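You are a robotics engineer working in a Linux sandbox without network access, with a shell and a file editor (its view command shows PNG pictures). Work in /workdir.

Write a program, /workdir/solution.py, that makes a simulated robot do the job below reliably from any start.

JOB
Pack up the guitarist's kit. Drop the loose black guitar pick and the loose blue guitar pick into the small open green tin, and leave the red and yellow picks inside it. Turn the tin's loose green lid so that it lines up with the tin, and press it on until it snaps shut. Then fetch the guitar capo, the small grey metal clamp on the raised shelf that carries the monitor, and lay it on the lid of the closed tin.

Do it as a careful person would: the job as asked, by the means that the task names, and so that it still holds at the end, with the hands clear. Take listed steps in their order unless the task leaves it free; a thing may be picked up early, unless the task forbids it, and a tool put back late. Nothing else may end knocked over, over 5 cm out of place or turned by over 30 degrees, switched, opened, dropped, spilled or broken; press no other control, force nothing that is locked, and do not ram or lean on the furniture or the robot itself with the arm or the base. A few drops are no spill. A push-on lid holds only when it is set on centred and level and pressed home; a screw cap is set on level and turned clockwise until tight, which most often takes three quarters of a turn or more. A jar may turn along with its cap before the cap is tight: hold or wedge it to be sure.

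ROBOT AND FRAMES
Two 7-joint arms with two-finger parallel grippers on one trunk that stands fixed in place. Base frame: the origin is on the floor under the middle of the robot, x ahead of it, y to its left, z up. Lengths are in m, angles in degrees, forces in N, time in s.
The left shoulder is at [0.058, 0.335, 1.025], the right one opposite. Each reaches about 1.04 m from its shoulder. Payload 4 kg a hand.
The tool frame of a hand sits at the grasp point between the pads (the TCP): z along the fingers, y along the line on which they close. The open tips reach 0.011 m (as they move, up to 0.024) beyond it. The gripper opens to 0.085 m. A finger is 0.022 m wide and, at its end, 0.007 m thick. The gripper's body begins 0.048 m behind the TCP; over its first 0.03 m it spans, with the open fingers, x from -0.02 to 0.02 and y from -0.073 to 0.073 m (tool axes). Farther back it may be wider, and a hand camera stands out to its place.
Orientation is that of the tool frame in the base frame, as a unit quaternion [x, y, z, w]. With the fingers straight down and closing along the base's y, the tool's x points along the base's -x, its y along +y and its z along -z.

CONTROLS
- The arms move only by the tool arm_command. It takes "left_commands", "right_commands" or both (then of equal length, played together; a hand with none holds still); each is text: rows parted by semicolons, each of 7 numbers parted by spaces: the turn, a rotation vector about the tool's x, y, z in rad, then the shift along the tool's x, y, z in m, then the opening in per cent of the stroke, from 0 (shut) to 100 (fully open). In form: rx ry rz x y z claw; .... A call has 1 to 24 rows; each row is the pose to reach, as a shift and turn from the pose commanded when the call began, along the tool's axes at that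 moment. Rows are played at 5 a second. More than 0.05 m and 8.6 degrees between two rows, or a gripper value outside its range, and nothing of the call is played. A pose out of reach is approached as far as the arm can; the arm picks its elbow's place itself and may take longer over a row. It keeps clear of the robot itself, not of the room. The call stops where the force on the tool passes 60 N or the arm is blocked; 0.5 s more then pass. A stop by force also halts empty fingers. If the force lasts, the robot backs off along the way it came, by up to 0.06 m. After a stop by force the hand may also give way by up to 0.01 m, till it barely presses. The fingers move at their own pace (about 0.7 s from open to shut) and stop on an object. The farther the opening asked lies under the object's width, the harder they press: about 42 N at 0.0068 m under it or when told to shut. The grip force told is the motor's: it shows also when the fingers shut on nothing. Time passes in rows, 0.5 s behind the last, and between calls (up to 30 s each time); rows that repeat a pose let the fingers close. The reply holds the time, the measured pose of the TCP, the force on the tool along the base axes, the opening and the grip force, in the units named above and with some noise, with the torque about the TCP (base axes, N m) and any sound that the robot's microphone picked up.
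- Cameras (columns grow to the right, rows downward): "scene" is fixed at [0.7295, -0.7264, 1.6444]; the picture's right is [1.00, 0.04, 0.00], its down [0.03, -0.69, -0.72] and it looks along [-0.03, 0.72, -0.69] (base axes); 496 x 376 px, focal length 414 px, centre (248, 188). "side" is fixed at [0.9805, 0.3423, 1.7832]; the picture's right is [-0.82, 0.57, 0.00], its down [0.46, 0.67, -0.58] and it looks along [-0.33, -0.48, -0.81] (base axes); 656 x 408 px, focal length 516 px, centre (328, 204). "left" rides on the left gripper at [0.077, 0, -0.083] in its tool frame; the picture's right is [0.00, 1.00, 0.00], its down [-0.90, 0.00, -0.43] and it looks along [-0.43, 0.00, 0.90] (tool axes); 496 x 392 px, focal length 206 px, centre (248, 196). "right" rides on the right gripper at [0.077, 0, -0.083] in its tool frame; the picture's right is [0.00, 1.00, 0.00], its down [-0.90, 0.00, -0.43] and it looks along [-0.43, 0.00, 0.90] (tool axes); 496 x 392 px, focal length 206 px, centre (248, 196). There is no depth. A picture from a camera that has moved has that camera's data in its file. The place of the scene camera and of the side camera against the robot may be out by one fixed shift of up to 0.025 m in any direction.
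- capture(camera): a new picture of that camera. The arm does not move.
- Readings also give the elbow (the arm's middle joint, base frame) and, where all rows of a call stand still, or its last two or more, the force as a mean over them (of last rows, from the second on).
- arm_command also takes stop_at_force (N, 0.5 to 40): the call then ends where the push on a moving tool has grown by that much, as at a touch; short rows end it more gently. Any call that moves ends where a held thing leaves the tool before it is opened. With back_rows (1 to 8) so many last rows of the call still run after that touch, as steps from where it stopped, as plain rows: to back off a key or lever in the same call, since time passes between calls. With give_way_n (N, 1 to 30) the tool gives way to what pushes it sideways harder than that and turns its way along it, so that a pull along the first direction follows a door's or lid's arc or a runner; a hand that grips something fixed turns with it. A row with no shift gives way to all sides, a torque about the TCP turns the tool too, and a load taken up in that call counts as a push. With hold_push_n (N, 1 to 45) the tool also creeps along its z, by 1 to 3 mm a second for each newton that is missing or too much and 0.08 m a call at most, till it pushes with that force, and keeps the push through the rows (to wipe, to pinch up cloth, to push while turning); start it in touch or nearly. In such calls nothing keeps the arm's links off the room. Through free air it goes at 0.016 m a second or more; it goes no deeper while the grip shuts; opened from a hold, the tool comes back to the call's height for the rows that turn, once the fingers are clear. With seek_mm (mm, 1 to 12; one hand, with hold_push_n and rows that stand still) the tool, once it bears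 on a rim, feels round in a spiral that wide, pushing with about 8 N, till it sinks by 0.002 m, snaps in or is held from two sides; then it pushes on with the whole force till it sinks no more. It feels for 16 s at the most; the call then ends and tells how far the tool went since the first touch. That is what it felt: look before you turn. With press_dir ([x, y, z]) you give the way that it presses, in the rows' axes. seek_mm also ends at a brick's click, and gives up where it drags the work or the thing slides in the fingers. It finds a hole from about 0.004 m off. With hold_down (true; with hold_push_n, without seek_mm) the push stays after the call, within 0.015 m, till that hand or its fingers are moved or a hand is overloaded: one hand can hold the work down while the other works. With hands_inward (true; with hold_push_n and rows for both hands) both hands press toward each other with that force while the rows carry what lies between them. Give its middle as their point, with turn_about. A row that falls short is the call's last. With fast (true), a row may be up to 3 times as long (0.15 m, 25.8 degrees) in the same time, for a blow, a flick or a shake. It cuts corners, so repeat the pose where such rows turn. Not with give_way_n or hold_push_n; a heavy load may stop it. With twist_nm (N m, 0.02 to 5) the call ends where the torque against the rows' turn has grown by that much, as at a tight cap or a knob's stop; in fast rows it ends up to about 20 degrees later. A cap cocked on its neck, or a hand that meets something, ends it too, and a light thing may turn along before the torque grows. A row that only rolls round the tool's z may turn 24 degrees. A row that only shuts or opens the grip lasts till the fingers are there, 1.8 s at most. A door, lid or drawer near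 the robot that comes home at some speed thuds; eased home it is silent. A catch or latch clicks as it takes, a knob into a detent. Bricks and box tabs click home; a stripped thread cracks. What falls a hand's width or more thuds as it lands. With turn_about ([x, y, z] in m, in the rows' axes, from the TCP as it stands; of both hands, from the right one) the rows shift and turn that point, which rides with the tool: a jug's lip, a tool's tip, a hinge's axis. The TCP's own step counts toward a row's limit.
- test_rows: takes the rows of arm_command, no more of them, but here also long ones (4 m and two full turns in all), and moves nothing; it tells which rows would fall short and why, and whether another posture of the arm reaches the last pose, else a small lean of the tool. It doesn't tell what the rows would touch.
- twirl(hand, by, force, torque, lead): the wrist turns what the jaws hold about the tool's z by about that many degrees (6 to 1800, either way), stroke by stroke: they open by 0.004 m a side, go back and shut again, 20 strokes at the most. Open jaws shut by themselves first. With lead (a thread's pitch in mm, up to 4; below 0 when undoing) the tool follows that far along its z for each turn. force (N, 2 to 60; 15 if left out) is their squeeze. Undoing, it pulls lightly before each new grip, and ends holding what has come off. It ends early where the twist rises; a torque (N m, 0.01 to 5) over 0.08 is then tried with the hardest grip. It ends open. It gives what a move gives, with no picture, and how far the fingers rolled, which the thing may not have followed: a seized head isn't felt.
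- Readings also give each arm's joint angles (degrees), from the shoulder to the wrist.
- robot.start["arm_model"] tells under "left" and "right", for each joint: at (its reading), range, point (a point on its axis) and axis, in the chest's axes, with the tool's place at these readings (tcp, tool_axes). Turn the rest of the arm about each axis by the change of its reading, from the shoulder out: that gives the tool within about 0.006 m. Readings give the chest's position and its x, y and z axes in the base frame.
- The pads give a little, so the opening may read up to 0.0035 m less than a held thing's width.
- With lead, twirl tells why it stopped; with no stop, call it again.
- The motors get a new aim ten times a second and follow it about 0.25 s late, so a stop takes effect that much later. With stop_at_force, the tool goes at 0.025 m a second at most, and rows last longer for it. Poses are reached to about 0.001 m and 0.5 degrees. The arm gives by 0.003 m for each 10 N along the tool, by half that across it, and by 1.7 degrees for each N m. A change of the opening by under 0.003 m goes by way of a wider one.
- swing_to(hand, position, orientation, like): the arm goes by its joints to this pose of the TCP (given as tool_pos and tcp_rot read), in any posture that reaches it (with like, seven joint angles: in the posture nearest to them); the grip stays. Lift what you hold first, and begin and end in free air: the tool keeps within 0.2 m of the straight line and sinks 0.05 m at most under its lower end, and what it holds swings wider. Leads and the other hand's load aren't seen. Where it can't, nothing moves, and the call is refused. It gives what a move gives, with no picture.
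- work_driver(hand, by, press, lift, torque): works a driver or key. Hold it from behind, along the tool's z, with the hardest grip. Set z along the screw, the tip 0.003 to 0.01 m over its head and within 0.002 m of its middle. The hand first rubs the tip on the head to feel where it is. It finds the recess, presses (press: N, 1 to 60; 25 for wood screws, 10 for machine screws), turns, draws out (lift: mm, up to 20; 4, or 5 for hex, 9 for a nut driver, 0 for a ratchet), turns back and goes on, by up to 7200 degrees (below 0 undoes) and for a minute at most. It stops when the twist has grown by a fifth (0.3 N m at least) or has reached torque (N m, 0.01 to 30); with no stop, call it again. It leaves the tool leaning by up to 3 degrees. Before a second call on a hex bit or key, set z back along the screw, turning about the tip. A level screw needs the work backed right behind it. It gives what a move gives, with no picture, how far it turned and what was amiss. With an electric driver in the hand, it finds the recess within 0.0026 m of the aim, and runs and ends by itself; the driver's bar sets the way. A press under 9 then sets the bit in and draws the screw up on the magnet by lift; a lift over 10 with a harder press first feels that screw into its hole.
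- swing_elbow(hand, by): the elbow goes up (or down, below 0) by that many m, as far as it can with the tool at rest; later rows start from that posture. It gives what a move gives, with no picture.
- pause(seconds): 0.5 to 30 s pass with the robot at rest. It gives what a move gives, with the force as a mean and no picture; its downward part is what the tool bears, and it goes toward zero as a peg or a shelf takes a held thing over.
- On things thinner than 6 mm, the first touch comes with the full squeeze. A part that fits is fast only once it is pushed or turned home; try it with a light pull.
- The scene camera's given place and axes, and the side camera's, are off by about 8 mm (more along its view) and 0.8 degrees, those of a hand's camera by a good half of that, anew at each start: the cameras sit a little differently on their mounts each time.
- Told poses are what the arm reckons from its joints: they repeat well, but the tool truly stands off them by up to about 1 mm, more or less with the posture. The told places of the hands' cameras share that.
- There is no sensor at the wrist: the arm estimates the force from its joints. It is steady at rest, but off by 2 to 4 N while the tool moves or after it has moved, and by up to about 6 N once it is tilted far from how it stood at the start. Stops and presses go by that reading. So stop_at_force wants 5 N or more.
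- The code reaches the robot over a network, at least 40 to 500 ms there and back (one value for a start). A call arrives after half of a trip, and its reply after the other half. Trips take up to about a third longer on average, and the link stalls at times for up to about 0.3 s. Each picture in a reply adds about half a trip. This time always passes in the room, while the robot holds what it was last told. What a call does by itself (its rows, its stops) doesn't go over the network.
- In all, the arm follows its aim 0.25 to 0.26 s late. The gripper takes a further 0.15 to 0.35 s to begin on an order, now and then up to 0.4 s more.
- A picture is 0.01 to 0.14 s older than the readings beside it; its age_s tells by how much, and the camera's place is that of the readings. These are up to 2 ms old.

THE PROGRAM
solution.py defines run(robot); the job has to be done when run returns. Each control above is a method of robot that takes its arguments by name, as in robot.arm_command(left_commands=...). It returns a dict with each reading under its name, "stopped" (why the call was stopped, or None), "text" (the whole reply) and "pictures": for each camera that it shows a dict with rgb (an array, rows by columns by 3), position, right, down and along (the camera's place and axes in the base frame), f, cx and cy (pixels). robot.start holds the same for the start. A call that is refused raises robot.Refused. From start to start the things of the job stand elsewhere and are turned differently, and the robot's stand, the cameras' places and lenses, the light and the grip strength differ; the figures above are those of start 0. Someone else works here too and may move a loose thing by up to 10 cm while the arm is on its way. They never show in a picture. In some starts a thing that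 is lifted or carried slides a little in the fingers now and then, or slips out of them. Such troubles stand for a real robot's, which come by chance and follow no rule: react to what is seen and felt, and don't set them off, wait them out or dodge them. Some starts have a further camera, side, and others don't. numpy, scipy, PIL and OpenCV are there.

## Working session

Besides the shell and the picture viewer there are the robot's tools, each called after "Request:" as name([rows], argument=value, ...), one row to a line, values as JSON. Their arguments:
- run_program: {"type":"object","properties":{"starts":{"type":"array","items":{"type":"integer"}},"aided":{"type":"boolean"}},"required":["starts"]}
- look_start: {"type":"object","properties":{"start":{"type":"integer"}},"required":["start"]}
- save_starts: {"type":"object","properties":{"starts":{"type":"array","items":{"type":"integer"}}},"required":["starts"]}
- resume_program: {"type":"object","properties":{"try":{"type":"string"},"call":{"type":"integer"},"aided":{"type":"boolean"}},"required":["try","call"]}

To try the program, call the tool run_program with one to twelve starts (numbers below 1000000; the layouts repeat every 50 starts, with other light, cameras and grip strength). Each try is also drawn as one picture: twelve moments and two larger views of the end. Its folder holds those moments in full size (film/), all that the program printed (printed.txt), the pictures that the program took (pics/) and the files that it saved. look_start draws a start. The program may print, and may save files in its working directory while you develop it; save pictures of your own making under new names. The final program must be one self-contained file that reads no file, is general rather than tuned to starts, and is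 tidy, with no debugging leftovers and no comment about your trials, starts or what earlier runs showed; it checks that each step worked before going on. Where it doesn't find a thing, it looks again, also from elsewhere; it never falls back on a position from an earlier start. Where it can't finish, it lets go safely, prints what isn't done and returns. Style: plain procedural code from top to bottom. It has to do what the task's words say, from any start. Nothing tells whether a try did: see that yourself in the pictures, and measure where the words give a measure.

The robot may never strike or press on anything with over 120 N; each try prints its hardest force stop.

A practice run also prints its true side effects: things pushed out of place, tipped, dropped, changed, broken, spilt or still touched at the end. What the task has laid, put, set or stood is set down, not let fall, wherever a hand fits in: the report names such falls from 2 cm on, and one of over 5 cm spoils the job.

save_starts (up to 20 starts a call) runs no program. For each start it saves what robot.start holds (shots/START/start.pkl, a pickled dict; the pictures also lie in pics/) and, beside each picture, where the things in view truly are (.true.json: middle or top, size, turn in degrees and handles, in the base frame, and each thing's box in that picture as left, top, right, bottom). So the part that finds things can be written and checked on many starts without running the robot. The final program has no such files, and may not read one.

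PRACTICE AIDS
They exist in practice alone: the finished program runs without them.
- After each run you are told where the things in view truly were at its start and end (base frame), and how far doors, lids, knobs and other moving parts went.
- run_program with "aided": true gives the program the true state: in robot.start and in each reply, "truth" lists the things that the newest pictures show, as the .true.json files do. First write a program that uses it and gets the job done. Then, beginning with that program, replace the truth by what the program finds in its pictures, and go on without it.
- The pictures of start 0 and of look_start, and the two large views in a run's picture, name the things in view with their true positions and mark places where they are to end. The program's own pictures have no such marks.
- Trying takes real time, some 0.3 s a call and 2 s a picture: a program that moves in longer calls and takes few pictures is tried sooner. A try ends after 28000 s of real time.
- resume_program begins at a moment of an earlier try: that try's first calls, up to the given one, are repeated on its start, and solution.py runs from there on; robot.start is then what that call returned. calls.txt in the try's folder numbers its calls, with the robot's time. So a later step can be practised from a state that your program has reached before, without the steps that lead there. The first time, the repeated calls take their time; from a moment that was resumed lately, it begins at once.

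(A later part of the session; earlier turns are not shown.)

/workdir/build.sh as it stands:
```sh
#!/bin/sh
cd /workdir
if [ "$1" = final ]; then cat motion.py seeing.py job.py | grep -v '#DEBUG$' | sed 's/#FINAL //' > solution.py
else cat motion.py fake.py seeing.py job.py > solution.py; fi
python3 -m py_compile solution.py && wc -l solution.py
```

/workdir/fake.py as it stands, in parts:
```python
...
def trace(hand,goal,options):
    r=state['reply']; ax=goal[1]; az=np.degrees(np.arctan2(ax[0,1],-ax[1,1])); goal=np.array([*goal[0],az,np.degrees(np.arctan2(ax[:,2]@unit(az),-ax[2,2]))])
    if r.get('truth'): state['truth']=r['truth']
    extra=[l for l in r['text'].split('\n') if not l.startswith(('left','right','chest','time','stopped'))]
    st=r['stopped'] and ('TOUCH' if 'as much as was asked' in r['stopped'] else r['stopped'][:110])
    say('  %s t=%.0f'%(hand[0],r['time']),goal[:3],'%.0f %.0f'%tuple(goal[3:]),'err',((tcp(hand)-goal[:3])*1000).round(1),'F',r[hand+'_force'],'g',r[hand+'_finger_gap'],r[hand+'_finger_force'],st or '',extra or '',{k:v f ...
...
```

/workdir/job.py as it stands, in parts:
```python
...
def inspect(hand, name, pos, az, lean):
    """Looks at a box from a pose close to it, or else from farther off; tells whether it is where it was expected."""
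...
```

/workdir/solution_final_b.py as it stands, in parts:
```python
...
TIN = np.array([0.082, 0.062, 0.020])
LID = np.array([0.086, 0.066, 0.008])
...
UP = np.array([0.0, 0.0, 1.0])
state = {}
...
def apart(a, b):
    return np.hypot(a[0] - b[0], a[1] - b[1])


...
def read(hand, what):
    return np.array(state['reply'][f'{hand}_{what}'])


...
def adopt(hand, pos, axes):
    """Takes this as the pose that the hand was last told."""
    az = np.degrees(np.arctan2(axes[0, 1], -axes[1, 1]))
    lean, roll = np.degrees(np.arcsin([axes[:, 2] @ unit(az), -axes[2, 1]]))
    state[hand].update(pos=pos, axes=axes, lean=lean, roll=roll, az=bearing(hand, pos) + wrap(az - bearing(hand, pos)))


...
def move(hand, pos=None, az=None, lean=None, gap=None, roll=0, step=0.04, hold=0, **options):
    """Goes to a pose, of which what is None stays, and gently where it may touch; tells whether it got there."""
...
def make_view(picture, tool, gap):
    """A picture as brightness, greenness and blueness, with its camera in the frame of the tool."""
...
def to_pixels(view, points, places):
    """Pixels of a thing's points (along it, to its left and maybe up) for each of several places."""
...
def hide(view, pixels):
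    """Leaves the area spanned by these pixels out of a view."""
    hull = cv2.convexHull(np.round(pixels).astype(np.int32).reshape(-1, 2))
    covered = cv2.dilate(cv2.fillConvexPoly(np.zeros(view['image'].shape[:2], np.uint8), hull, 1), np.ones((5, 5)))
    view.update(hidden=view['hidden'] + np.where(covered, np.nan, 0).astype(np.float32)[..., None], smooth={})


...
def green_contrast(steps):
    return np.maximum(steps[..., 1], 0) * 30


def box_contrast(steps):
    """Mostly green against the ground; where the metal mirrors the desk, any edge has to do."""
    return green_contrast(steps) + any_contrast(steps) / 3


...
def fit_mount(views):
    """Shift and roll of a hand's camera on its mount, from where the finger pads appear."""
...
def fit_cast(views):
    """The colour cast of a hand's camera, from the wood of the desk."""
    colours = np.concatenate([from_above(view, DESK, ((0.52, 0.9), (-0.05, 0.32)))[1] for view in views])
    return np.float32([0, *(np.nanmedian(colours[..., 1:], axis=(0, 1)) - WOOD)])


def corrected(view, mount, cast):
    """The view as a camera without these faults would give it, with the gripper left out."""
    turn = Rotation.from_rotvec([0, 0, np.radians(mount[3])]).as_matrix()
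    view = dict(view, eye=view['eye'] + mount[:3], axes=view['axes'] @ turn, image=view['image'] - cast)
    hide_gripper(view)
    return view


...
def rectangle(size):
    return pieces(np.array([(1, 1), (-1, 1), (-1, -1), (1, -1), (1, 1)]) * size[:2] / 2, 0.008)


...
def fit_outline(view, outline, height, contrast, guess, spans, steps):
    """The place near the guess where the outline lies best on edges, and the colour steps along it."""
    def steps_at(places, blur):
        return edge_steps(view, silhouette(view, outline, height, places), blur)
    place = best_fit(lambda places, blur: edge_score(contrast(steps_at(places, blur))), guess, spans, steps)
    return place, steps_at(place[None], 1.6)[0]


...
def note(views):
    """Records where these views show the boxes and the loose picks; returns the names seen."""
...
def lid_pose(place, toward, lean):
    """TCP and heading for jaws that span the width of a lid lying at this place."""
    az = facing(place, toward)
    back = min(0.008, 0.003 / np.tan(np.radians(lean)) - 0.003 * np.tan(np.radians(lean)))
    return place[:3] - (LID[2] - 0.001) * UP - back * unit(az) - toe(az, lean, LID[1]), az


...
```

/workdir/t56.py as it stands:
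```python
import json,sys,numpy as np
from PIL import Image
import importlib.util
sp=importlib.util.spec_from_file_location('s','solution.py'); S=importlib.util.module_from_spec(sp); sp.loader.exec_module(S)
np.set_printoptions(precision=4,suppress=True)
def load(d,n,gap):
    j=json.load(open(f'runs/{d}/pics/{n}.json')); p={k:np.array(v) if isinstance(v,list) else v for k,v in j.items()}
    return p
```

```bash
cd /workdir; cat >> t56.py <<'E'
def pic(d,n,gap):
    p=load(d,n,gap); p['rgb']=np.array(Image.open(f'runs/{d}/pics/{n}.png').convert('RGB'))
    C=np.column_stack([p['right'],p['down'],p['along']])
    a=np.radians(25.5); Ct=np.array([[0,1,0],[-np.cos(a),0,-np.sin(a)],[-np.sin(a),0,np.cos(a)]]).T
    R=C@Ct.T; pos=p['position']-R@[0.077,0,-0.083]
    return S.make_view(p,(pos,R),gap)
if __name__=='__main__':
    d='088_start511'
    own=[pic(d,n,0.085) for n in ('007_left','009_left','011_left')]
    print(own[0]['tool'])
    mount=S.fit_mount(own); cast=S.fit_cast([S.corrected(v,mount,0) for v in own]); print(mount,cast)
    S.state.update(places={},keyboard=[],loose=[],cover='lid',lid_handled=False)
    for n in ('102_left','107_left'):
        v=S.corrected(pic(d,n,0.085),mount,cast); print(S.note([v]),S.state['places'])
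    S.state['lid_handled']=True
    for n in ('115_left','141_left'):
        v=S.corrected(pic(d,n,0.065),mount,cast); pos,R=v['tool']
        S.state['left']={}; S.adopt('left',pos,R); az,lean=S.state['left']['az'],S.state['left']['lean']
        guess=[*(pos-S.lid_pose(np.array([0,0,0,az]),az,lean)[0]),az]; print(pos,az,lean,np.array(guess))
        place,steps=S.fit_outline(v,S.rectangle(S.LID),S.LID[2],S.box_contrast,guess,(0.014,0.014,0.008,4),(0.002,0.002,0.002,2))
        print(place,np.isfinite(steps[:,1]).mean(),(S.box_contrast(steps)>1.3).mean(),(S.green_contrast(steps)>1.3).mean())
        S.hide(v,S.to_pixels(v,S.rectangle(S.LID),place[None]))
        tin=S.state['places']['tin']
        place,steps=S.fit_outline(v,S.rectangle(S.TIN),S.TIN[2],S.box_contrast,tin,(0.003,0.003,0,2),(0.0015,0.0015,1,1))
        print('tin',place,np.isfinite(steps[:,1]).mean(),(S.box_contrast(steps)>1.3).mean(),(S.green_contrast(steps)>1.3).mean())
E
python3 t56.py; python3 -c "
import cv2,numpy as np
a=[cv2.resize(cv2.imread(f'runs/088_start511/pics/{n}_left.png')[:350,100:400],None,fx=2,fy=2) for n in (115,141)]
cv2.imwrite('v/a.png',np.hstack(a))"
```

```text
(array([0.4698, 0.2698, 0.9541]), array([[ 0.9068, -0.0056,  0.4215],
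       [-0.0039, -1.    , -0.0048],
       [ 0.4215,  0.0027, -0.9068]]))
[ 0.0025 -0.0019 -0.0037  0.375 ] [ 0.     -0.027   0.0192]
['tin'] {'tin': array([ 0.7101,  0.064 ,  0.84  , 84.8438])}
['tin', 'lid'] {'tin': array([ 0.7092,  0.0527,  0.84  , 86.25  ]), 'lid': array([ 0.6318,  0.1994,  0.828 , -0.3125])}
[0.7167 0.1544 0.8736] -94.23216237695193 16.931294507853753 [  0.7165   0.152    0.8611 -94.2322]
[  0.7165   0.154    0.8594 -93.7947] 0.7368421052631579 0.7368421052631579 0.7368421052631579
tin [ 0.7092  0.0586  0.84   84.8438] 1.0 0.5555555555555556 0.5
[0.72   0.164  0.8729] -95.47455597578681 11.946697975635995 [  0.7199   0.1633   0.861  -95.4746]
[  0.7197   0.163    0.8593 -95.5996] 0.7105263157894737 0.7105263157894737 0.7105263157894737
tin [ 0.7085  0.0521  0.84   84.9688] 0.6666666666666666 0.4722222222222222 0.4444444444444444
```

```bash
cd /workdir; for f in job_056.py job_072.py job_080.py; do echo "== $f"; grep -n -A22 '^def put_lid_on' $f | cut -c1-140; done; grep -n -A18 '^def note' job_056.py
```

```text
== job_056.py
404:def put_lid_on(hand, lid_az, tin_az, lean):
405-    """One try at closing the tin. A lid that lies or leans on the tin is only laid on the desk again."""
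406-    lid, tin = state['places']['lid'], state['places']['tin']
407-    flat = lid[2] < DESK + LID[2] + 0.004 and overlap(lid, LID, tin, TIN) < 0.005 and apart(lid, tin) > 0.03
408-    pos, az = lid_pose(seat(tin), tin_az, lean)
409-    # Measured from the pose in which the lid will go on, the camera's errors cancel.
410-    if flat and not inspect(hand, 'tin', pos + 0.018 * UP, az, lean):
411-        return
412-    pos, az = lid_pose(lid, lid_az, lean)
413-    if not inspect(hand, 'lid', pos + 0.035 * UP, az, lean):
414-        return
415-    lid, tin = state['places']['lid'], state['places']['tin']
416-    if not flat and apart(lid, tin) > 0.03:
417-        lid = lid + [*(0.015 * unit(facing(lid, heading_to(tin, lid))) - 0.008 * UP), 0]
418-    lid = bring_lid(hand, tin, tin_az, lean) if take_lid(hand, lid, lid_az, lean) and flat else None
419-    if lid is not None and seat_lid(hand, lid, tin):
420-        move(hand, gap=0.078, hold=2)
421-        rise(hand, 0.03)
422-        if not state['snapped']:
423-            press_lid(hand)
424-        say('SNAP', state['snapped'])#DEBUG
425-    else:
426-        set_aside(hand, holds_lid)
== job_072.py
450:def put_lid_on(hand, lid_az, tin_az, lean):
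451-    """One go at closing the tin. A lid on the tin or hard by it is only brought to a free part of the desk."""
452-    flat = lies_flat(state['places']['lid'])
453-    pos, az = lid_pose(seat(state['places']['tin']), tin_az, lean)
454-    # Measured from the pose in which the lid will go on, the camera's errors cancel.
455-    if flat and not inspect(hand, 'tin', pos + 0.018 * UP, az, lean):
456-        return
457-    pos, az = lid_pose(state['places']['lid'], lid_az, lean)
458-    if not inspect(hand, 'lid', pos + 0.035 * UP, az, lean):
459-        return
460-    lid, tin = state['places']['lid'], state['places']['tin']
461-    state['lid_handled'] = True
462-    if lies_flat(lid) and clearance(*lid_pose(lid, lid_az, lean), lean, 0.078, [(tin, TIN)]) < 0.001:
463-        slide_lid(hand)
464-    else:
465-        lid = bring_lid(hand, tin, tin_az, lean) if take_lid(hand, lid_az, lean) and flat else None
466-        if lid is not None and seat_lid(hand, lid, tin):
467-            move(hand, gap=0.078, hold=2)
468-            rise(hand, 0.03)
469-            if not state['snapped']:
470-                press_lid(hand)
471-            say('SNAP', state['snapped'])#DEBUG
472-        else:
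== job_080.py
460:def put_lid_on(hand, lid_az, tin_az, lean):
461-    """One go at closing the tin. A lid on the tin or hard by it is only brought to a free part of the desk."""
462-    flat = lies_flat(state['places']['lid'])
463-    pos, az = lid_pose(seat(state['places']['tin']), tin_az, lean)
464-    # Measured from the pose in which the lid will go on, the camera's errors cancel.
465-    if flat and not inspect(hand, 'tin', pos + 0.018 * UP, az, lean):
466-        return
467-    pos, az = lid_pose(state['places']['lid'], lid_az, lean)
468-    if not inspect(hand, 'lid', pos + 0.035 * UP, az, lean):
469-        return
470-    lid, tin = state['places']['lid'], state['places']['tin']
471-    state['lid_handled'] = True
472-    if lies_flat(lid) and clearance(*lid_pose(lid, lid_az, lean), lean, 0.078, [(tin, TIN)]) < 0.001:
473-        slide_lid(hand)
474-    else:
475-        lid = bring_lid(hand, tin, tin_az, lean) if take_lid(hand, lid_az, lean) and flat else None
476-        if lid is not None and seat_lid(hand, lid, tin):
477-            move(hand, gap=0.078, hold=2)
478-            rise(hand, 0.03)
479-            if not state['snapped']:
480-                press_lid(hand)
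481-            say('SNAP', state['snapped'])#DEBUG
482-        else:
15:def note(views):
16-    """Records where these views show the boxes and the loose picks; returns the names seen."""
17-    found = []
18-    for view in views:
19-        sightings = find_boxes(view)
20-        if state['loose']:
21-            sightings += find_picks(view, DESK + PICK_HEIGHT, WORK_AREA, 0.7)
22-        found += [(min(quality, 1.5) - apart(place, view['tool'][0]), name, place) for quality, name, place in sightings]
23-    seen = {name: best(found, name) for name in ('tin', state['cover']) if best(found, name) is not None}
24-    state['places'].update(seen)
25-    taken = state['keyboard'] + [(place, TIN) for name, place in state['places'].items() if name == 'tin']
26-    on_desk = [sighting for sighting in found if all(outside(sighting[2], *box) > 0 for box in taken)]
27-    seen.update({name: best(on_desk, name) for name in state['loose'] if best(on_desk, name) is not None})
28-    state['places'].update(seen)
29-    report(seen)#DEBUG
30-    return list(seen)
31-
32-
33-def survey():
```

View /workdir/runs/088_start511/pics/107_left.png

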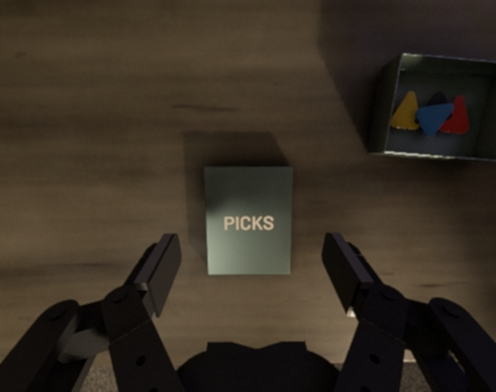

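```bash
cd /workdir; python3 - <<'E'
import glob,re
for f in sorted(glob.glob('runs/07[2-9]*/trace.txt')+glob.glob('runs/08[1-7]*/trace.txt')):
    L=open(f).read().split('\n'); i=[k for k,l in enumerate(L) if l.startswith('LID (')]
    if not i: continue
    out=[];n=0
    for l in L[i[0]:]:
        if l.startswith('LOOK'):
            n+=1
            if n>2: break
        if 'saw tin' in l and 'off' in l: out.append((n,l[l.index('off'):l.index('tilt')]))
    if len(out)>1: print(f[5:-10],out)
E
python3 - <<'E'
s=open('/workdir/job.py').read()
old='''    pos, az = lid_pose(state['places']['lid'], lid_az, lean)
    if not inspect(hand, 'lid', pos + 0.035 * UP, az, lean):
        return
    lid, tin = state['places']['lid'], state['places']['tin']
'''
new='''    measured = state['places']['tin']
    pos, az = lid_pose(state['places']['lid'], lid_az, lean)
    if not inspect(hand, 'lid', pos + 0.035 * UP, az, lean):
        return
    # A glimpse of the tin from over the lid counts only if it shows a clear move.
    if flat and apart(state['places']['tin'], measured) < 0.02:
        state['places']['tin'] = measured
    lid, tin = state['places']['lid'], state['places']['tin']
'''
assert old in s
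open('/workdir/job.py','w').write(s.replace(old,new))
E
```

```text
085_start34 [(1, 'off [ 0.3 -0.9] z 0.0 turn 0.0 '), (2, 'off [-0.8 -1. ] z 0.0 turn -0.8 ')]
085_start43 [(1, 'off [0.9 0.2] z 0.0 turn -0.1 '), (2, 'off [0.3 0.2] z 0.0 turn -0.2 ')]
086_start6 [(1, 'off [-1.2 -1.6] z 0.0 turn 0.9 '), (2, 'off [-1.5 -1.7] z 0.0 turn 0.3 ')]
087_start12 [(1, 'off [0.  0.3] z 0.0 turn 0.0 '), (2, 'off [ 0.2 -0.6] z 0.0 turn 0.5 ')]
087_start21 [(1, 'off [ 0.2 -0.7] z 0.0 turn 0.1 '), (2, 'off [-1.  0.] z 0.0 turn 0.1 ')]
087_start30 [(1, 'off [-0.2 -0.4] z 0.0 turn 0.2 '), (2, 'off [-3.5 -1.3] z 0.0 turn 0.3 ')]
```

```bash
cd /workdir; cat t53.py; python3 t53.py 2>&1 | tail -40 | cut -c1-200; cat sm.py
```

```text
import glob,re,collections,sys
C=collections.defaultdict(lambda:[0,0,0])
for d in sorted(glob.glob('runs/%s_start*/trace.txt'%(sys.argv[1] if len(sys.argv)>1 else '0[4-9]*'))):
    last=None
    for l in open(d):
        m=re.match(r"PINCH (\w+) \('(\w+)', (\d), (-?\d+), (\d+)\) (\w+)",l)
        if m:
            k=(int(m[3])>0,int(m[5])); C[k][0]+=1; C[k][1]+=m[6]=='True'; last=k
        if l.startswith('CARRIED') and last: C[last][2]+=l.split()[-1]=='True'
for k in sorted(C): print(k,C[k])
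(False, 17) [198, 143, 117]
(False, 23) [32, 26, 22]
(False, 29) [21, 13, 10]
(False, 35) [31, 15, 12]
(False, 42) [20, 11, 9]
(False, 49) [15, 8, 6]
(True, 17) [42, 6, 6]
(True, 23) [12, 5, 2]
(True, 29) [11, 3, 3]
(True, 35) [18, 10, 9]
(True, 42) [17, 10, 9]
(True, 49) [8, 3, 2]
#!/usr/bin/env python3
# short summary of traces
import sys,glob,re
for d in sorted(glob.glob('/workdir/runs/%s'%sys.argv[1]),key=lambda d:(d.split('/')[-1][:3],int(d.split('start')[-1]))):
    try: L=open(d+'/trace.txt').read().split('\n')
    except Exception as e: print(d,e); continue
    t=[re.search(r't=(\d+)',l) for l in L]; t=[int(m.group(1)) for m in t if m]
    ev=[]
    for l in L:
        w=l.split()
        if not w: continue
        if w[0]=='PINCH': ev.append('p'+w[1][:3]+('+' if w[-1]=='True' else '-'))
        elif w[0]=='CARRIED': ev.append('c'+('+' if w[-1]=='True' else '-'))
        elif w[0]=='SEARCH': ev.append('S:'+w[1] if not(w[1]=='capo' and w[2]=='None') else 'Sh')
        elif w[0]=='LID': ev.append('L' if w[1] not in('False','None') else 'L0')
        elif w[0]=='SEAT': ev.append('s')
        elif w[0]=='SNAP': ev.append('snap'+('+' if w[-1]=='True' else '-'))
        elif w[0]=='CAPO': ev.append('C')
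        elif w[0]=='LAID': ev.append('laid'+('+' if w[-1]=='True' else '-'))
        elif w[0]=='NUDGE': ev.append('N')
        elif w[0]=='SLIDE': ev.append('slide')
    print(d.split('/')[-1],'t=%d'%t[-1],'looks',sum(l.startswith('LOOK') for l in L),' '.join(ev),'|',open(d+'/printed.txt').read().strip().split('\n')[-1][:100])
```

```bash
cd /workdir; ./build.sh
```

```text
1559 solution.py
```

Request:
run_program(starts=[601,602,603,605,607,609,610,612,614,615,616,618])

```text
start 601: the program ran to its end; ended at 350 s after 162 calls; force stops 0; side effects: none; picture: runs/089_start601/film.png
truly, at the start (base frame, m): guitar pick middle [0.621, -0.009, 0.821], turned -82.0 degrees; pick tin middle [0.559, 0.043, 0.83], turned 155.0 degrees; guitar pick middle [0.757, 0.148, 0.821], turned 14.0 degrees; guitar capo middle [0.988, -0.308, 0.987], turned -93.0 degrees; tin lid middle [0.63, 0.2, 0.824], turned -90.0 degrees; guitar pick middle [0.549, 0.026, 0.825], turned -115.0 degrees; guitar pick middle [0.565, 0.059, 0.825], turned -115.0 degrees
truly, at the end (base frame, m): guitar pick middle [0.569, 0.039, 0.826], turned -27.0 degrees; pick tin middle [0.57, 0.039, 0.83], turned 156.0 degrees; guitar pick middle [0.597, 0.057, 0.83], turned 1.0 degrees; guitar capo middle [0.57, 0.042, 0.853], turned -69.0 degrees; tin lid middle [0.57, 0.039, 0.839], turned 156.0 degrees; gel wrist rest middle [0.596, -0.61, 0.828]; keypad zero key middle [0.71, -0.472, 0.827], slid to -0.0 (shut 0.0, open 0.002); pop filter middle [0.378, -0.865, 1.02], turned to -0.0 degrees (shut 0.0, open -60.0); keypad enter key middle [0.719, -0.517, 0.827], slid to -0.0 (shut 0.0, open 0.002); second shift key middle [0.728, -0.364, 0.827], slid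 to -0.0 (shut 0.0, open 0.002); second alt key middle [0.71, -0.309, 0.827], slid to -0.0 (shut 0.0, open 0.002); instant print middle [0.825, 0.472, 0.981], turned -86.0 degrees
truly, parts that move: forward arrow key slides from 0 (shut) to 2 (open) mm: -0 at the start, -0 to -0 on the way, -0 at the end; down arrow key slides from 0 (shut) to 2 (open) mm: -0 at the start, -0 to -0 on the way, -0 at the end; keypad zero key slides from 0 (shut) to 2 (open) mm: -0 at the start, -0 to -0 on the way, -0 at the end; back arrow key slides from 0 (shut) to 2 (open) mm: -0 at the start, -0 to -0 on the way, -0 at the end; keypad dot key slides from 0 (shut) to 2 (open) mm: -0 at the start, -0 to -0 on the way, -0 at the end; second ctrl key slides from 0 (shut) to 2 (open) mm: -0 at the start, -0 to -0 on the way, -0 at the end; pop filter turns from 0 (shut) to -60 (open) degrees: -0 at the start, -0 to -0 on the way, -0 at the end; keypad enter key slides from 0 (shut) to 2 (open) mm: -0 at the start, -0 to -0 on the way, -0 at the end
Done.

start 602: the program ran to its end; ended at 200 s after 102 calls; force stops 0; side effects: none; picture: runs/089_start602/film.png
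truly, at the start (base frame, m): guitar pick middle [0.536, -0.061, 0.821], turned 127.0 degrees; pick tin middle [0.82, 0.108, 0.83], turned -32.0 degrees; guitar pick middle [0.746, -0.056, 0.821], turned -87.0 degrees; guitar capo middle [0.988, -0.308, 0.987], turned -93.0 degrees; tin lid middle [0.63, 0.2, 0.824], turned -90.0 degrees
truly, at the end (base frame, m): guitar pick middle [0.827, 0.11, 0.826], turned 163.0 degrees; pick tin middle [0.827, 0.109, 0.83], turned -32.0 degrees; guitar pick middle [0.826, 0.109, 0.827], turned -151.0 degrees; guitar capo middle [0.831, 0.112, 0.853], turned -69.0 degrees; tin lid middle [0.827, 0.109, 0.839], turned -32.0 degrees; gel wrist rest middle [0.596, -0.61, 0.828]; keypad zero key middle [0.71, -0.472, 0.827], slid to -0.0 (shut 0.0, open 0.002); forward arrow key middle [0.71, -0.44, 0.827], slid to -0.0 (shut 0.0, open 0.002); pop filter middle [0.378, -0.865, 1.02], turned to -0.0 degrees (shut 0.0, open -60.0); down arrow key middle [0.71, -0.421, 0.827], slid to -0.0 (shut 0.0, open 0.002); keypad dot key middle [0.71, -0.499, 0.827], slid to -0.0 (shut 0.0, open 0.002); back arrow key middle [0.71, -0.403, 0.827], slid to -0.0 (shut 0.0, open 0.002); second ctrl key middle [0.71, -0.376, 0.827], slid to -0.0 (shut 0.0, open 0.002); keypad enter key middle [0.719, -0.517, 0.827], slid to -0.0 (shut 0.0, open 0.002); second fn key middle [0.71, -0.353, 0.827], slid to -0.0 (shut 0.0, open 0.002); keypad one key middle [0.728, -0.462, 0.827], slid to -0.0 (shut 0.0, open 0.002)
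truly, parts that move: forward arrow key slides from 0 (shut) to 2 (open) mm: -0 at the start, -0 to -0 on the way, -0 at the end; keypad zero key slides from 0 (shut) to 2 (open) mm: -0 at the start, -0 to -0 on the way, -0 at the end; down arrow key slides from 0 (shut) to 2 (open) mm: -0 at the start, -0 to -0 on the way, -0 at the end; back arrow key slides from 0 (shut) to 2 (open) mm: -0 at the start, -0 to -0 on the way, -0 at the end; keypad dot key slides from 0 (shut) to 2 (open) mm: -0 at the start, -0 to -0 on the way, -0 at the end; second ctrl key slides from 0 (shut) to 2 (open) mm: -0 at the start, -0 to -0 on the way, -0 at the end; pop filter turns from 0 (shut) to -60 (open) degrees: -0 at the start, -0 to -0 on the way, -0 at the end; second fn key slides from 0 (shut) to 2 (open) mm: -0 at the start, -0 to -0 on the way, -0 at the end
Done.

start 603: the program ran to its end; ended at 225 s after 117 calls; force stops 0; side effects: none; picture: runs/089_start603/film.png
truly, at the start (base frame, m): guitar pick middle [0.754, 0.016, 0.821], turned -174.0 degrees; pick tin middle [0.737, -0.06, 0.83], turned 130.0 degrees; guitar pick middle [0.657, 0.281, 0.821], turned 22.0 degrees; guitar capo middle [0.988, -0.358, 0.987], turned -93.0 degrees; tin lid middle [0.63, 0.15, 0.824], turned -90.0 degrees
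truly, at the end (base frame, m): guitar pick middle [0.749, -0.056, 0.826], turned 136.0 degrees; pick tin middle [0.743, -0.061, 0.83], turned 130.0 degrees; guitar pick middle [0.742, -0.063, 0.826], turned -30.0 degrees; guitar capo middle [0.746, -0.06, 0.852], turned -79.0 degrees; tin lid middle [0.743, -0.061, 0.838], turned -50.0 degrees; gel wrist rest middle [0.596, -0.659, 0.828]; second shift key middle [0.728, -0.414, 0.827], slid to -0.0 (shut 0.0, open 0.002); instant print middle [0.825, 0.422, 0.981], turned -86.0 degrees; comma key middle [0.728, -0.343, 0.827], slid to -0.0 (shut 0.0, open 0.002); enter key middle [0.747, -0.419, 0.827], slid to -0.0 (shut 0.0, open 0.002); space key middle [0.71, -0.293, 0.827], slid to -0.0 (shut 0.0, open 0.002); letter m key middle [0.728, -0.325, 0.827], slid to -0.0 (shut 0.0, open 0.002)
truly, parts that move: second ctrl key slides from 0 (shut) to 2 (open) mm: -0 at the start, -0 to -0 on the way, -0 at the end; menu key slides from 0 (shut) to 2 (open) mm: -0 at the start, -0 to -0 on the way, -0 at the end; keypad zero key slides from 0 (shut) to 2 (open) mm: -0 at the start, -0 to -0 on the way, -0 at the end; second alt key slides from 0 (shut) to 2 (open) mm: -0 at the start, -0 to -0 on the way, -0 at the end; keypad dot key slides from 0 (shut) to 2 (open) mm: -0 at the start, -0 to -0 on the way, -0 at the end; second shift key slides from 0 (shut) to 2 (open) mm: -0 at the start, -0 to -0 on the way, -0 at the end; keypad enter key slides from 0 (shut) to 2 (open) mm: -0 at the start, -0 to -0 on the way, -0 at the end; comma key slides from 0 (shut) to 2 (open) mm: -0 at the start, -0 to -0 on the way, -0 at the end
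Done.

start 605: the program ran to its end; ended at 197 s after 102 calls; force stops 0; side effects: none; picture: runs/089_start605/film.png
truly, at the start (base frame, m): guitar pick middle [0.523, -0.075, 0.821], turned -90.0 degrees; pick tin middle [0.79, -0.012, 0.83], turned -30.0 degrees; guitar pick middle [0.785, 0.122, 0.821], turned 137.0 degrees; guitar capo middle [0.988, -0.308, 0.987], turned -93.0 degrees; tin lid middle [0.63, 0.2, 0.824], turned -90.0 degrees
truly, at the end (base frame, m): guitar pick middle [0.796, -0.011, 0.826], turned -154.0 degrees; pick tin middle [0.796, -0.011, 0.83], turned -30.0 degrees; guitar pick middle [0.797, -0.011, 0.827], turned 154.0 degrees; guitar capo middle [0.802, -0.009, 0.853], turned -79.0 degrees; tin lid middle [0.796, -0.011, 0.839], turned -30.0 degrees; gel wrist rest middle [0.596, -0.61, 0.828]; keypad zero key middle [0.71, -0.472, 0.827], slid to -0.0 (shut 0.0, open 0.002); pop filter middle [0.378, -0.865, 1.02], turned to -0.0 degrees (shut 0.0, open -60.0); back arrow key middle [0.71, -0.403, 0.827], slid to -0.0 (shut 0.0, open 0.002); second ctrl key middle [0.71, -0.376, 0.827], slid to -0.0 (shut 0.0, open 0.002); keypad enter key middle [0.719, -0.517, 0.827], slid to -0.0 (shut 0.0, open 0.002); second fn key middle [0.71, -0.353, 0.827], slid to -0.0 (shut 0.0, open 0.002); menu key middle [0.71, -0.332, 0.827], slid to -0.0 (shut 0.0, open 0.002); second shift key middle [0.728, -0.364, 0.827], slid to -0.0 (shut 0.0, open 0.002); second alt key middle [0.71, -0.309, 0.827], slid to -0.0 (shut 0.0, open 0.002); instant print middle [0.825, 0.472, 0.981], turned -86.0 degrees
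truly, parts that move: forward arrow key slides from 0 (shut) to 2 (open) mm: -0 at the start, -0 to -0 on the way, -0 at the end; keypad zero key slides from 0 (shut) to 2 (open) mm: -0 at the start, -0 to -0 on the way, -0 at the end; down arrow key slides from 0 (shut) to 2 (open) mm: -0 at the start, -0 to -0 on the way, -0 at the end; back arrow key slides from 0 (shut) to 2 (open) mm: -0 at the start, -0 to -0 on the way, -0 at the end; keypad dot key slides from 0 (shut) to 2 (open) mm: -0 at the start, -0 to -0 on the way, -0 at the end; second ctrl key slides from 0 (shut) to 2 (open) mm: -0 at the start, -0 to -0 on the way, -0 at the end; pop filter turns from 0 (shut) to -60 (open) degrees: -0 at the start, -0 to -0 on the way, -0 at the end; second fn key slides from 0 (shut) to 2 (open) mm: -0 at the start, -0 to -0 on the way, -0 at the end
Done.

start 607: the program ran to its end; ended at 201 s after 108 calls; force stops 0; side effects: none; picture: runs/089_start607/film.png
truly, at the start (base frame, m): guitar pick middle [0.763, 0.049, 0.821], turned -61.0 degrees; pick tin middle [0.663, 0.051, 0.83], turned 29.0 degrees; guitar pick middle [0.514, 0.121, 0.821], turned -16.0 degrees; guitar capo middle [0.988, -0.258, 0.987], turned -93.0 degrees; tin lid middle [0.63, 0.25, 0.824], turned -90.0 degrees; guitar pick middle [0.655, 0.069, 0.825], turned 119.0 degrees; guitar pick middle [0.673, 0.037, 0.825], turned 119.0 degrees
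truly, at the end (base frame, m): guitar pick middle [0.674, 0.054, 0.826], turned -26.0 degrees; pick tin middle [0.673, 0.054, 0.83], turned 30.0 degrees; guitar pick middle [0.674, 0.053, 0.827], turned -25.0 degrees; guitar capo middle [0.675, 0.057, 0.853], turned -60.0 degrees; tin lid middle [0.674, 0.054, 0.839], turned -150.0 degrees; gel wrist rest middle [0.596, -0.559, 0.828]; pop filter middle [0.378, -0.815, 1.02], turned to -0.0 degrees (shut 0.0, open -60.0); keypad dot key middle [0.71, -0.449, 0.827], slid to -0.0 (shut 0.0, open 0.002); keypad zero key middle [0.71, -0.421, 0.827], slid to -0.0 (shut 0.0, open 0.002); forward arrow key middle [0.71, -0.389, 0.827], slid to -0.0 (shut 0.0, open 0.002); keypad enter key middle [0.719, -0.467, 0.827], slid to -0.0 (shut 0.0, open 0.002); down arrow key middle [0.71, -0.371, 0.827], slid to -0.0 (shut 0.0, open 0.002); keypad three key middle [0.728, -0.449, 0.827], slid to -0.0 (shut 0.0, open 0.002); back arrow key middle [0.71, -0.353, 0.827], slid to -0.0 (shut 0.0, open 0.002); keypad two key middle [0.728, -0.431, 0.827], slid to -0.0 (shut 0.0, open 0.002); keypad one key middle [0.728, -0.412, 0.827], slid to -0.0 (shut 0.0, open 0.002)
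truly, parts that move: pop filter turns from 0 (shut) to -60 (open) degrees: -0 at the start, -0 to -0 on the way, -0 at the end; keypad dot key slides from 0 (shut) to 2 (open) mm: -0 at the start, -0 to -0 on the way, -0 at the end; keypad zero key slides from 0 (shut) to 2 (open) mm: -0 at the start, -0 to -0 on the way, -0 at the end; forward arrow key slides from 0 (shut) to 2 (open) mm: -0 at the start, -0 to -0 on the way, -0 at the end; down arrow key slides from 0 (shut) to 2 (open) mm: -0 at the start, -0 to -0 on the way, -0 at the end; keypad enter key slides from 0 (shut) to 2 (open) mm: -0 at the start, -0 to -0 on the way, -0 at the end; back arrow key slides from 0 (shut) to 2 (open) mm: -0 at the start, -0 to -0 on the way, -0 at the end; keypad three key slides from 0 (shut) to 2 (open) mm: -0 at the start, -0 to -0 on the way, -0 at the end
Done.

start 609: the program ran to its end; ended at 211 s after 105 calls; force stops 0; side effects: none; picture: runs/089_start609/film.png
truly, at the start (base frame, m): guitar pick middle [0.638, -0.051, 0.821], turned -27.0 degrees; pick tin middle [0.551, 0.043, 0.83], turned 19.0 degrees; guitar pick middle [0.621, 0.06, 0.821], turned 97.0 degrees; guitar capo middle [0.988, -0.358, 0.987], turned -93.0 degrees; tin lid middle [0.63, 0.15, 0.824], turned -90.0 degrees; guitar pick middle [0.558, 0.027, 0.825], turned 109.0 degrees; guitar pick middle [0.547, 0.062, 0.825], turned 109.0 degrees; ctrl key middle [0.71, -0.178, 0.827], slid to -0.0 (shut 0.0, open 0.002); fn key middle [0.71, -0.203, 0.827], slid to -0.0 (shut 0.0, open 0.002); alt key middle [0.71, -0.226, 0.827], slid to -0.0 (shut 0.0, open 0.002); shift key middle [0.728, -0.185, 0.827], slid to -0.0 (shut 0.0, open 0.002); letter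 z key middle [0.728, -0.215, 0.827], slid to -0.0 (shut 0.0, open 0.002); space key middle [0.71, -0.293, 0.827], slid to -0.0 (shut 0.0, open 0.002); letter x key middle [0.728, -0.233, 0.827], slid to -0.0 (shut 0.0, open 0.002)
truly, at the end (base frame, m): guitar pick middle [0.561, 0.045, 0.826], turned -29.0 degrees; pick tin middle [0.563, 0.045, 0.83], turned 21.0 degrees; guitar pick middle [0.562, 0.044, 0.827], turned 151.0 degrees; guitar capo middle [0.566, 0.044, 0.852], turned -60.0 degrees; tin lid middle [0.563, 0.045, 0.838], turned -159.0 degrees; gel wrist rest middle [0.596, -0.659, 0.828]; second ctrl key middle [0.71, -0.425, 0.827], slid to -0.0 (shut 0.0, open 0.002); second fn key middle [0.71, -0.403, 0.827], slid to -0.0 (shut 0.0, open 0.002); keypad zero key middle [0.71, -0.521, 0.827], slid to -0.0 (shut 0.0, open 0.002); menu key middle [0.71, -0.382, 0.827], slid to -0.0 (shut 0.0, open 0.002); second alt key middle [0.71, -0.359, 0.827], slid to -0.0 (shut 0.0, open 0.002); second shift key middle [0.728, -0.414, 0.827], slid to -0.0 (shut 0.0, open 0.002); keypad enter key middle [0.719, -0.567, 0.827], slid to -0.0 (shut 0.0, open 0.002); slash key middle [0.728, -0.38, 0.827], slid to -0.0 (shut 0.0, open 0.002); dot key middle [0.728, -0.361, 0.827], slid to -0.0 (shut 0.0, open 0.002); instant print middle [0.825, 0.422, 0.981], turned -86.0 degrees
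truly, parts that move: ctrl key slides from 0 (shut) to 2 (open) mm: -0 at the start, -0 to -0 on the way, -0 at the end; fn key slides from 0 (shut) to 2 (open) mm: -0 at the start, -0 to -0 on the way, -0 at the end; alt key slides from 0 (shut) to 2 (open) mm: -0 at the start, -0 to -0 on the way, -0 at the end; shift key slides from 0 (shut) to 2 (open) mm: -0 at the start, -0 to -0 on the way, -0 at the end; letter z key slides from 0 (shut) to 2 (open) mm: -0 at the start, -0 to -0 on the way, -0 at the end; space key slides from 0 (shut) to 2 (open) mm: -0 at the start, -0 to -0 on the way, -0 at the end; letter x key slides from 0 (shut) to 2 (open) mm: -0 at the start, -0 to -0 on the way, -0 at the end; second ctrl key slides from 0 (shut) to 2 (open) mm: -0 at the start, -0 to -0 on the way, -0 at the end
Done.

start 610: the program ran to its end; ended at 201 s after 104 calls; force stops 0; side effects: none; picture: runs/089_start610/film.png
truly, at the start (base frame, m): guitar pick middle [0.813, -0.066, 0.821], turned 39.0 degrees; pick tin middle [0.557, 0.021, 0.83], turned 98.0 degrees; guitar pick middle [0.774, -0.011, 0.821], turned -168.0 degrees; guitar capo middle [0.988, -0.308, 0.987], turned -93.0 degrees; tin lid middle [0.63, 0.2, 0.824], turned -90.0 degrees; guitar pick middle [0.538, 0.02, 0.825], turned -172.0 degrees; guitar pick middle [0.574, 0.025, 0.825], turned -172.0 degrees
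truly, at the end (base frame, m): guitar pick middle [0.562, 0.019, 0.826], turned 37.0 degrees; pick tin middle [0.561, 0.018, 0.83], turned 98.0 degrees; guitar pick middle [0.562, 0.02, 0.827], turned -144.0 degrees; guitar capo middle [0.56, 0.021, 0.853], turned -39.0 degrees; tin lid middle [0.561, 0.018, 0.839], turned -82.0 degrees; gel wrist rest middle [0.596, -0.609, 0.828]; keypad zero key middle [0.71, -0.471, 0.827], slid to -0.0 (shut 0.0, open 0.002); pop filter middle [0.378, -0.865, 1.02], turned to -0.0 degrees (shut 0.0, open -60.0); back arrow key middle [0.71, -0.403, 0.827], slid to -0.0 (shut 0.0, open 0.002); second ctrl key middle [0.71, -0.375, 0.827], slid to -0.0 (shut 0.0, open 0.002); keypad enter key middle [0.719, -0.517, 0.827], slid to -0.0 (shut 0.0, open 0.002); second fn key middle [0.71, -0.353, 0.827], slid to -0.0 (shut 0.0, open 0.002); menu key middle [0.71, -0.332, 0.827], slid to -0.0 (shut 0.0, open 0.002); second shift key middle [0.728, -0.364, 0.827], slid to -0.0 (shut 0.0, open 0.002); second alt key middle [0.71, -0.309, 0.827], slid to -0.0 (shut 0.0, open 0.002); instant print middle [0.825, 0.472, 0.981], turned -86.0 degrees
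truly, parts that move: forward arrow key slides from 0 (shut) to 2 (open) mm: -0 at the start, -0 to -0 on the way, -0 at the end; keypad zero key slides from 0 (shut) to 2 (open) mm: -0 at the start, -0 to -0 on the way, -0 at the end; back arrow key slides from 0 (shut) to 2 (open) mm: -0 at the start, -0 to -0 on the way, -0 at the end; second ctrl key slides from 0 (shut) to 2 (open) mm: -0 at the start, -0 to -0 on the way, -0 at the end; pop filter turns from 0 (shut) to -60 (open) degrees: -0 at the start, -0 to -0 on the way, -0 at the end; second fn key slides from 0 (shut) to 2 (open) mm: -0 at the start, -0 to -0 on the way, -0 at the end; keypad enter key slides from 0 (shut) to 2 (open) mm: -0 at the start, -0 to -0 on the way, -0 at the end; keypad two key slides from 0 (shut) to 2 (open) mm: -0 at the start, -0 to -0 on the way, -0 at the end
Done.

start 612: the program ran to its end; ended at 203 s after 108 calls; force stops 0; side effects: none; picture: runs/089_start612/film.png
truly, at the start (base frame, m): guitar pick middle [0.629, 0.037, 0.821], turned -67.0 degrees; pick tin middle [0.808, 0.072, 0.83], turned -103.0 degrees; guitar pick middle [0.798, -0.064, 0.821], turned 59.0 degrees; guitar capo middle [0.988, -0.308, 0.987], turned -93.0 degrees; tin lid middle [0.63, 0.2, 0.824], turned -90.0 degrees
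truly, at the end (base frame, m): guitar pick middle [0.811, 0.065, 0.826], turned -18.0 degrees; pick tin middle [0.811, 0.066, 0.83], turned -102.0 degrees; guitar pick middle [0.811, 0.067, 0.827], turned 30.0 degrees; guitar capo middle [0.812, 0.072, 0.852], turned -49.0 degrees; tin lid middle [0.811, 0.066, 0.838], turned -102.0 degrees; gel wrist rest middle [0.596, -0.61, 0.828]; keypad zero key middle [0.71, -0.472, 0.827], slid to -0.0 (shut 0.0, open 0.002); pop filter middle [0.378, -0.865, 1.02], turned to -0.0 degrees (shut 0.0, open -60.0); down arrow key middle [0.71, -0.421, 0.827], slid to -0.0 (shut 0.0, open 0.002); back arrow key middle [0.71, -0.403, 0.827], slid to -0.0 (shut 0.0, open 0.002); second ctrl key middle [0.71, -0.376, 0.827], slid to -0.0 (shut 0.0, open 0.002); keypad enter key middle [0.719, -0.517, 0.827], slid to -0.0 (shut 0.0, open 0.002); second fn key middle [0.71, -0.353, 0.827], slid to -0.0 (shut 0.0, open 0.002); up arrow key middle [0.728, -0.421, 0.827], slid to -0.0 (shut 0.0, open 0.002); menu key middle [0.71, -0.332, 0.827], slid to -0.0 (shut 0.0, open 0.002); second shift key middle [0.728, -0.364, 0.827], slid to -0.0 (shut 0.0, open 0.002)
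truly, parts that move: forward arrow key slides from 0 (shut) to 2 (open) mm: -0 at the start, -0 to -0 on the way, -0 at the end; keypad zero key slides from 0 (shut) to 2 (open) mm: -0 at the start, -0 to -0 on the way, -0 at the end; down arrow key slides from 0 (shut) to 2 (open) mm: -0 at the start, -0 to -0 on the way, -0 at the end; back arrow key slides from 0 (shut) to 2 (open) mm: -0 at the start, -0 to -0 on the way, -0 at the end; keypad dot key slides from 0 (shut) to 2 (open) mm: -0 at the start, -0 to -0 on the way, -0 at the end; second ctrl key slides from 0 (shut) to 2 (open) mm: -0 at the start, -0 to -0 on the way, -0 at the end; pop filter turns from 0 (shut) to -60 (open) degrees: -0 at the start, -0 to -0 on the way, -0 at the end; second fn key slides from 0 (shut) to 2 (open) mm: -0 at the start, -0 to -0 on the way, -0 at the end
Done.

start 614: the program ran to its end; ended at 237 s after 115 calls; force stops 0; side effects: none; picture: runs/089_start614/film.png
truly, at the start (base frame, m): guitar pick middle [0.512, -0.032, 0.821], turned 21.0 degrees; pick tin middle [0.597, 0.014, 0.83], turned 23.0 degrees; guitar pick middle [0.693, 0.04, 0.821], turned -131.0 degrees; guitar capo middle [0.988, -0.308, 0.987], turned -93.0 degrees; tin lid middle [0.63, 0.2, 0.824], turned -90.0 degrees; guitar pick middle [0.591, 0.032, 0.825], turned 113.0 degrees; guitar pick middle [0.605, -0.001, 0.825], turned 113.0 degrees
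truly, at the end (base frame, m): guitar pick middle [0.607, 0.01, 0.826], turned 28.0 degrees; pick tin middle [0.603, 0.011, 0.83], turned 23.0 degrees; guitar pick middle [0.602, 0.011, 0.827], turned -147.0 degrees; guitar capo middle [0.603, 0.014, 0.852], turned -59.0 degrees; tin lid middle [0.603, 0.011, 0.838], turned -157.0 degrees; gel wrist rest middle [0.596, -0.61, 0.828]; pop filter middle [0.378, -0.865, 1.02], turned to -0.0 degrees (shut 0.0, open -60.0); keypad zero key middle [0.71, -0.472, 0.827], slid to -0.0 (shut 0.0, open 0.002); second ctrl key middle [0.71, -0.376, 0.827], slid to -0.0 (shut 0.0, open 0.002); keypad enter key middle [0.719, -0.517, 0.827], slid to -0.0 (shut 0.0, open 0.002); second fn key middle [0.71, -0.353, 0.827], slid to -0.0 (shut 0.0, open 0.002); menu key middle [0.71, -0.332, 0.827], slid to -0.0 (shut 0.0, open 0.002); second shift key middle [0.728, -0.364, 0.827], slid to -0.0 (shut 0.0, open 0.002); instant print middle [0.825, 0.472, 0.981], turned -86.0 degrees; second alt key middle [0.71, -0.309, 0.827], slid to -0.0 (shut 0.0, open 0.002); slash key middle [0.728, -0.33, 0.827], slid to -0.0 (shut 0.0, open 0.002)
truly, parts that move: keypad zero key slides from 0 (shut) to 2 (open) mm: -0 at the start, -0 to -0 on the way, -0 at the end; keypad dot key slides from 0 (shut) to 2 (open) mm: -0 at the start, -0 to -0 on the way, -0 at the end; second ctrl key slides from 0 (shut) to 2 (open) mm: -0 at the start, -0 to -0 on the way, -0 at the end; second fn key slides from 0 (shut) to 2 (open) mm: -0 at the start, -0 to -0 on the way, -0 at the end; pop filter turns from 0 (shut) to -60 (open) degrees: -0 at the start, -0 to -0 on the way, -0 at the end; keypad enter key slides from 0 (shut) to 2 (open) mm: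 -0 at the start, -0 to -0 on the way, -0 at the end; keypad one key slides from 0 (shut) to 2 (open) mm: -0 at the start, -0 to -0 on the way, -0 at the end; keypad two key slides from 0 (shut) to 2 (open) mm: -0 at the start, -0 to -0 on the way, -0 at the end
Done.

start 615: the program ran to its end; ended at 181 s after 96 calls; force stops 0; side effects: none; picture: runs/089_start615/film.png
truly, at the start (base frame, m): guitar pick middle [0.527, -0.073, 0.821], turned 178.0 degrees; pick tin middle [0.629, -0.061, 0.83], turned 2.0 degrees; guitar pick middle [0.716, -0.129, 0.821], turned -118.0 degrees; guitar capo middle [0.988, -0.358, 0.987], turned -93.0 degrees; tin lid middle [0.63, 0.15, 0.824], turned -90.0 degrees; guitar pick middle [0.631, -0.078, 0.825], turned 92.0 degrees; guitar pick middle [0.63, -0.042, 0.825], turned 92.0 degrees
truly, at the end (base frame, m): guitar pick middle [0.634, -0.065, 0.826], turned -154.0 degrees; pick tin middle [0.633, -0.066, 0.83], turned 1.0 degrees; guitar pick middle [0.632, -0.065, 0.827], turned -155.0 degrees; guitar capo middle [0.636, -0.063, 0.853], turned -79.0 degrees; tin lid middle [0.633, -0.066, 0.839], turned -179.0 degrees; gel wrist rest middle [0.596, -0.66, 0.828]; second ctrl key middle [0.71, -0.426, 0.827], slid to -0.0 (shut 0.0, open 0.002); second fn key middle [0.71, -0.403, 0.827], slid to -0.0 (shut 0.0, open 0.002); keypad zero key middle [0.71, -0.522, 0.827], slid to -0.0 (shut 0.0, open 0.002); menu key middle [0.71, -0.382, 0.827], slid to -0.0 (shut 0.0, open 0.002); second alt key middle [0.71, -0.359, 0.827], slid to -0.0 (shut 0.0, open 0.002); second shift key middle [0.728, -0.414, 0.827], slid to -0.0 (shut 0.0, open 0.002); keypad enter key middle [0.719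, -0.567, 0.827], slid to -0.0 (shut 0.0, open 0.002); slash key middle [0.728, -0.38, 0.827], slid to -0.0 (shut 0.0, open 0.002); dot key middle [0.728, -0.361, 0.827], slid to -0.0 (shut 0.0, open 0.002); instant print middle [0.825, 0.422, 0.981], turned -86.0 degrees
truly, parts that move: back arrow key slides from 0 (shut) to 2 (open) mm: -0 at the start, -0 to -0 on the way, -0 at the end; down arrow key slides from 0 (shut) to 2 (open) mm: -0 at the start, -0 to -0 on the way, -0 at the end; second ctrl key slides from 0 (shut) to 2 (open) mm: -0 at the start, -0 to -0 on the way, -0 at the end; forward arrow key slides from 0 (shut) to 2 (open) mm: -0 at the start, -0 to -0 on the way, -0 at the end; second fn key slides from 0 (shut) to 2 (open) mm: -0 at the start, -0 to -0 on the way, -0 at the end; menu key slides from 0 (shut) to 2 (open) mm: -0 at the start, -0 to -0 on the way, -0 at the end; keypad zero key slides from 0 (shut) to 2 (open) mm: -0 at the start, -0 to -0 on the way, -0 at the end; second alt key slides from 0 (shut) to 2 (open) mm: -0 at the start, -0 to -0 on the way, -0 at the end
Done.

start 616: the program ran to its end; ended at 220 s after 120 calls; force stops 0; side effects: none; picture: runs/089_start616/film.png
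truly, at the start (base frame, m): guitar pick middle [0.775, 0.161, 0.821], turned 131.0 degrees; pick tin middle [0.532, 0.055, 0.83], turned 51.0 degrees; guitar pick middle [0.726, 0.378, 0.821], turned 156.0 degrees; guitar capo middle [0.988, -0.308, 0.987], turned -93.0 degrees; tin lid middle [0.63, 0.2, 0.824], turned -90.0 degrees; guitar pick middle [0.518, 0.068, 0.825], turned 141.0 degrees; guitar pick middle [0.546, 0.046, 0.825], turned 141.0 degrees
truly, at the end (base frame, m): guitar pick middle [0.537, 0.055, 0.826], turned 149.0 degrees; pick tin middle [0.537, 0.056, 0.83], turned 51.0 degrees; guitar pick middle [0.535, 0.056, 0.827], turned 149.0 degrees; guitar capo middle [0.537, 0.062, 0.853], turned -39.0 degrees; tin lid middle [0.538, 0.055, 0.839], turned -129.0 degrees; gel wrist rest middle [0.596, -0.61, 0.828]; pop filter middle [0.378, -0.865, 1.02], turned to -0.0 degrees (shut 0.0, open -60.0); second shift key middle [0.728, -0.364, 0.827], slid to -0.0 (shut 0.0, open 0.002); instant print middle [0.825, 0.472, 0.981], turned -86.0 degrees
truly, parts that move: back arrow key slides from 0 (shut) to 2 (open) mm: -0 at the start, -0 to -0 on the way, -0 at the end; second ctrl key slides from 0 (shut) to 2 (open) mm: -0 at the start, -0 to -0 on the way, -0 at the end; pop filter turns from 0 (shut) to -60 (open) degrees: -0 at the start, -0 to -0 on the way, -0 at the end; second fn key slides from 0 (shut) to 2 (open) mm: -0 at the start, -0 to -0 on the way, -0 at the end; keypad enter key slides from 0 (shut) to 2 (open) mm: -0 at the start, -0 to -0 on the way, -0 at the end; up arrow key slides from 0 (shut) to 2 (open) mm: -0 at the start, -0 to -0 on the way, -0 at the end; menu key slides from 0 (shut) to 2 (open)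 mm: -0 at the start, -0 to -0 on the way, -0 at the end; second shift key slides from 0 (shut) to 2 (open) mm: -0 at the start, -0 to -0 on the way, -0 at the end
Done.

start 618: the program ran to its end; ended at 234 s after 123 calls; force stops 0; side effects: none; picture: runs/089_start618/film.png
truly, at the start (base frame, m): guitar pick middle [0.526, 0.046, 0.821], turned -107.0 degrees; pick tin middle [0.734, 0.073, 0.83], turned 38.0 degrees; guitar pick middle [0.685, 0.304, 0.821], turned -17.0 degrees; guitar capo middle [0.988, -0.308, 0.987], turned -93.0 degrees; tin lid middle [0.63, 0.2, 0.824], turned -90.0 degrees
truly, at the end (base frame, m): guitar pick middle [0.744, 0.075, 0.826], turned -147.0 degrees; pick tin middle [0.745, 0.075, 0.83], turned 39.0 degrees; guitar pick middle [0.747, 0.074, 0.827], turned -19.0 degrees; guitar capo middle [0.746, 0.082, 0.852], turned -49.0 degrees; tin lid middle [0.745, 0.075, 0.838], turned -141.0 degrees; gel wrist rest middle [0.596, -0.609, 0.828]; pop filter middle [0.378, -0.865, 1.02], turned to -0.0 degrees (shut 0.0, open -60.0); back arrow key middle [0.71, -0.403, 0.827], slid to -0.0 (shut 0.0, open 0.002); second ctrl key middle [0.71, -0.375, 0.827], slid to -0.0 (shut 0.0, open 0.002); second fn key middle [0.71, -0.353, 0.827], slid to -0.0 (shut 0.0, open 0.002); menu key middle [0.71, -0.332, 0.827], slid to -0.0 (shut 0.0, open 0.002); second shift key middle [0.728, -0.364, 0.827], slid to -0.0 (shut 0.0, open 0.002); instant print middle [0.825, 0.472, 0.981], turned -86.0 degrees; second alt key middle [0.71, -0.309, 0.827], slid to -0.0 (shut 0.0, open 0.002); slash key middle [0.728, -0.33, 0.827], slid to -0.0 (shut 0.0, open 0.002)
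truly, parts that move: keypad zero key slides from 0 (shut) to 2 (open) mm: -0 at the start, -0 to -0 on the way, -0 at the end; back arrow key slides from 0 (shut) to 2 (open) mm: -0 at the start, -0 to -0 on the way, -0 at the end; second ctrl key slides from 0 (shut) to 2 (open) mm: -0 at the start, -0 to -0 on the way, -0 at the end; pop filter turns from 0 (shut) to -60 (open) degrees: -0 at the start, -0 to -0 on the way, -0 at the end; second fn key slides from 0 (shut) to 2 (open) mm: -0 at the start, -0 to -0 on the way, -0 at the end; keypad enter key slides from 0 (shut) to 2 (open) mm: -0 at the start, -0 to -0 on the way, -0 at the end; menu key slides from 0 (shut) to 2 (open) mm: -0 at the start, -0 to -0 on the way, -0 at the end; second shift key slides from 0 (shut) to 2 (open) mm: -0 at the start, -0 to -0 on the way, -0 at the end
Done.
```

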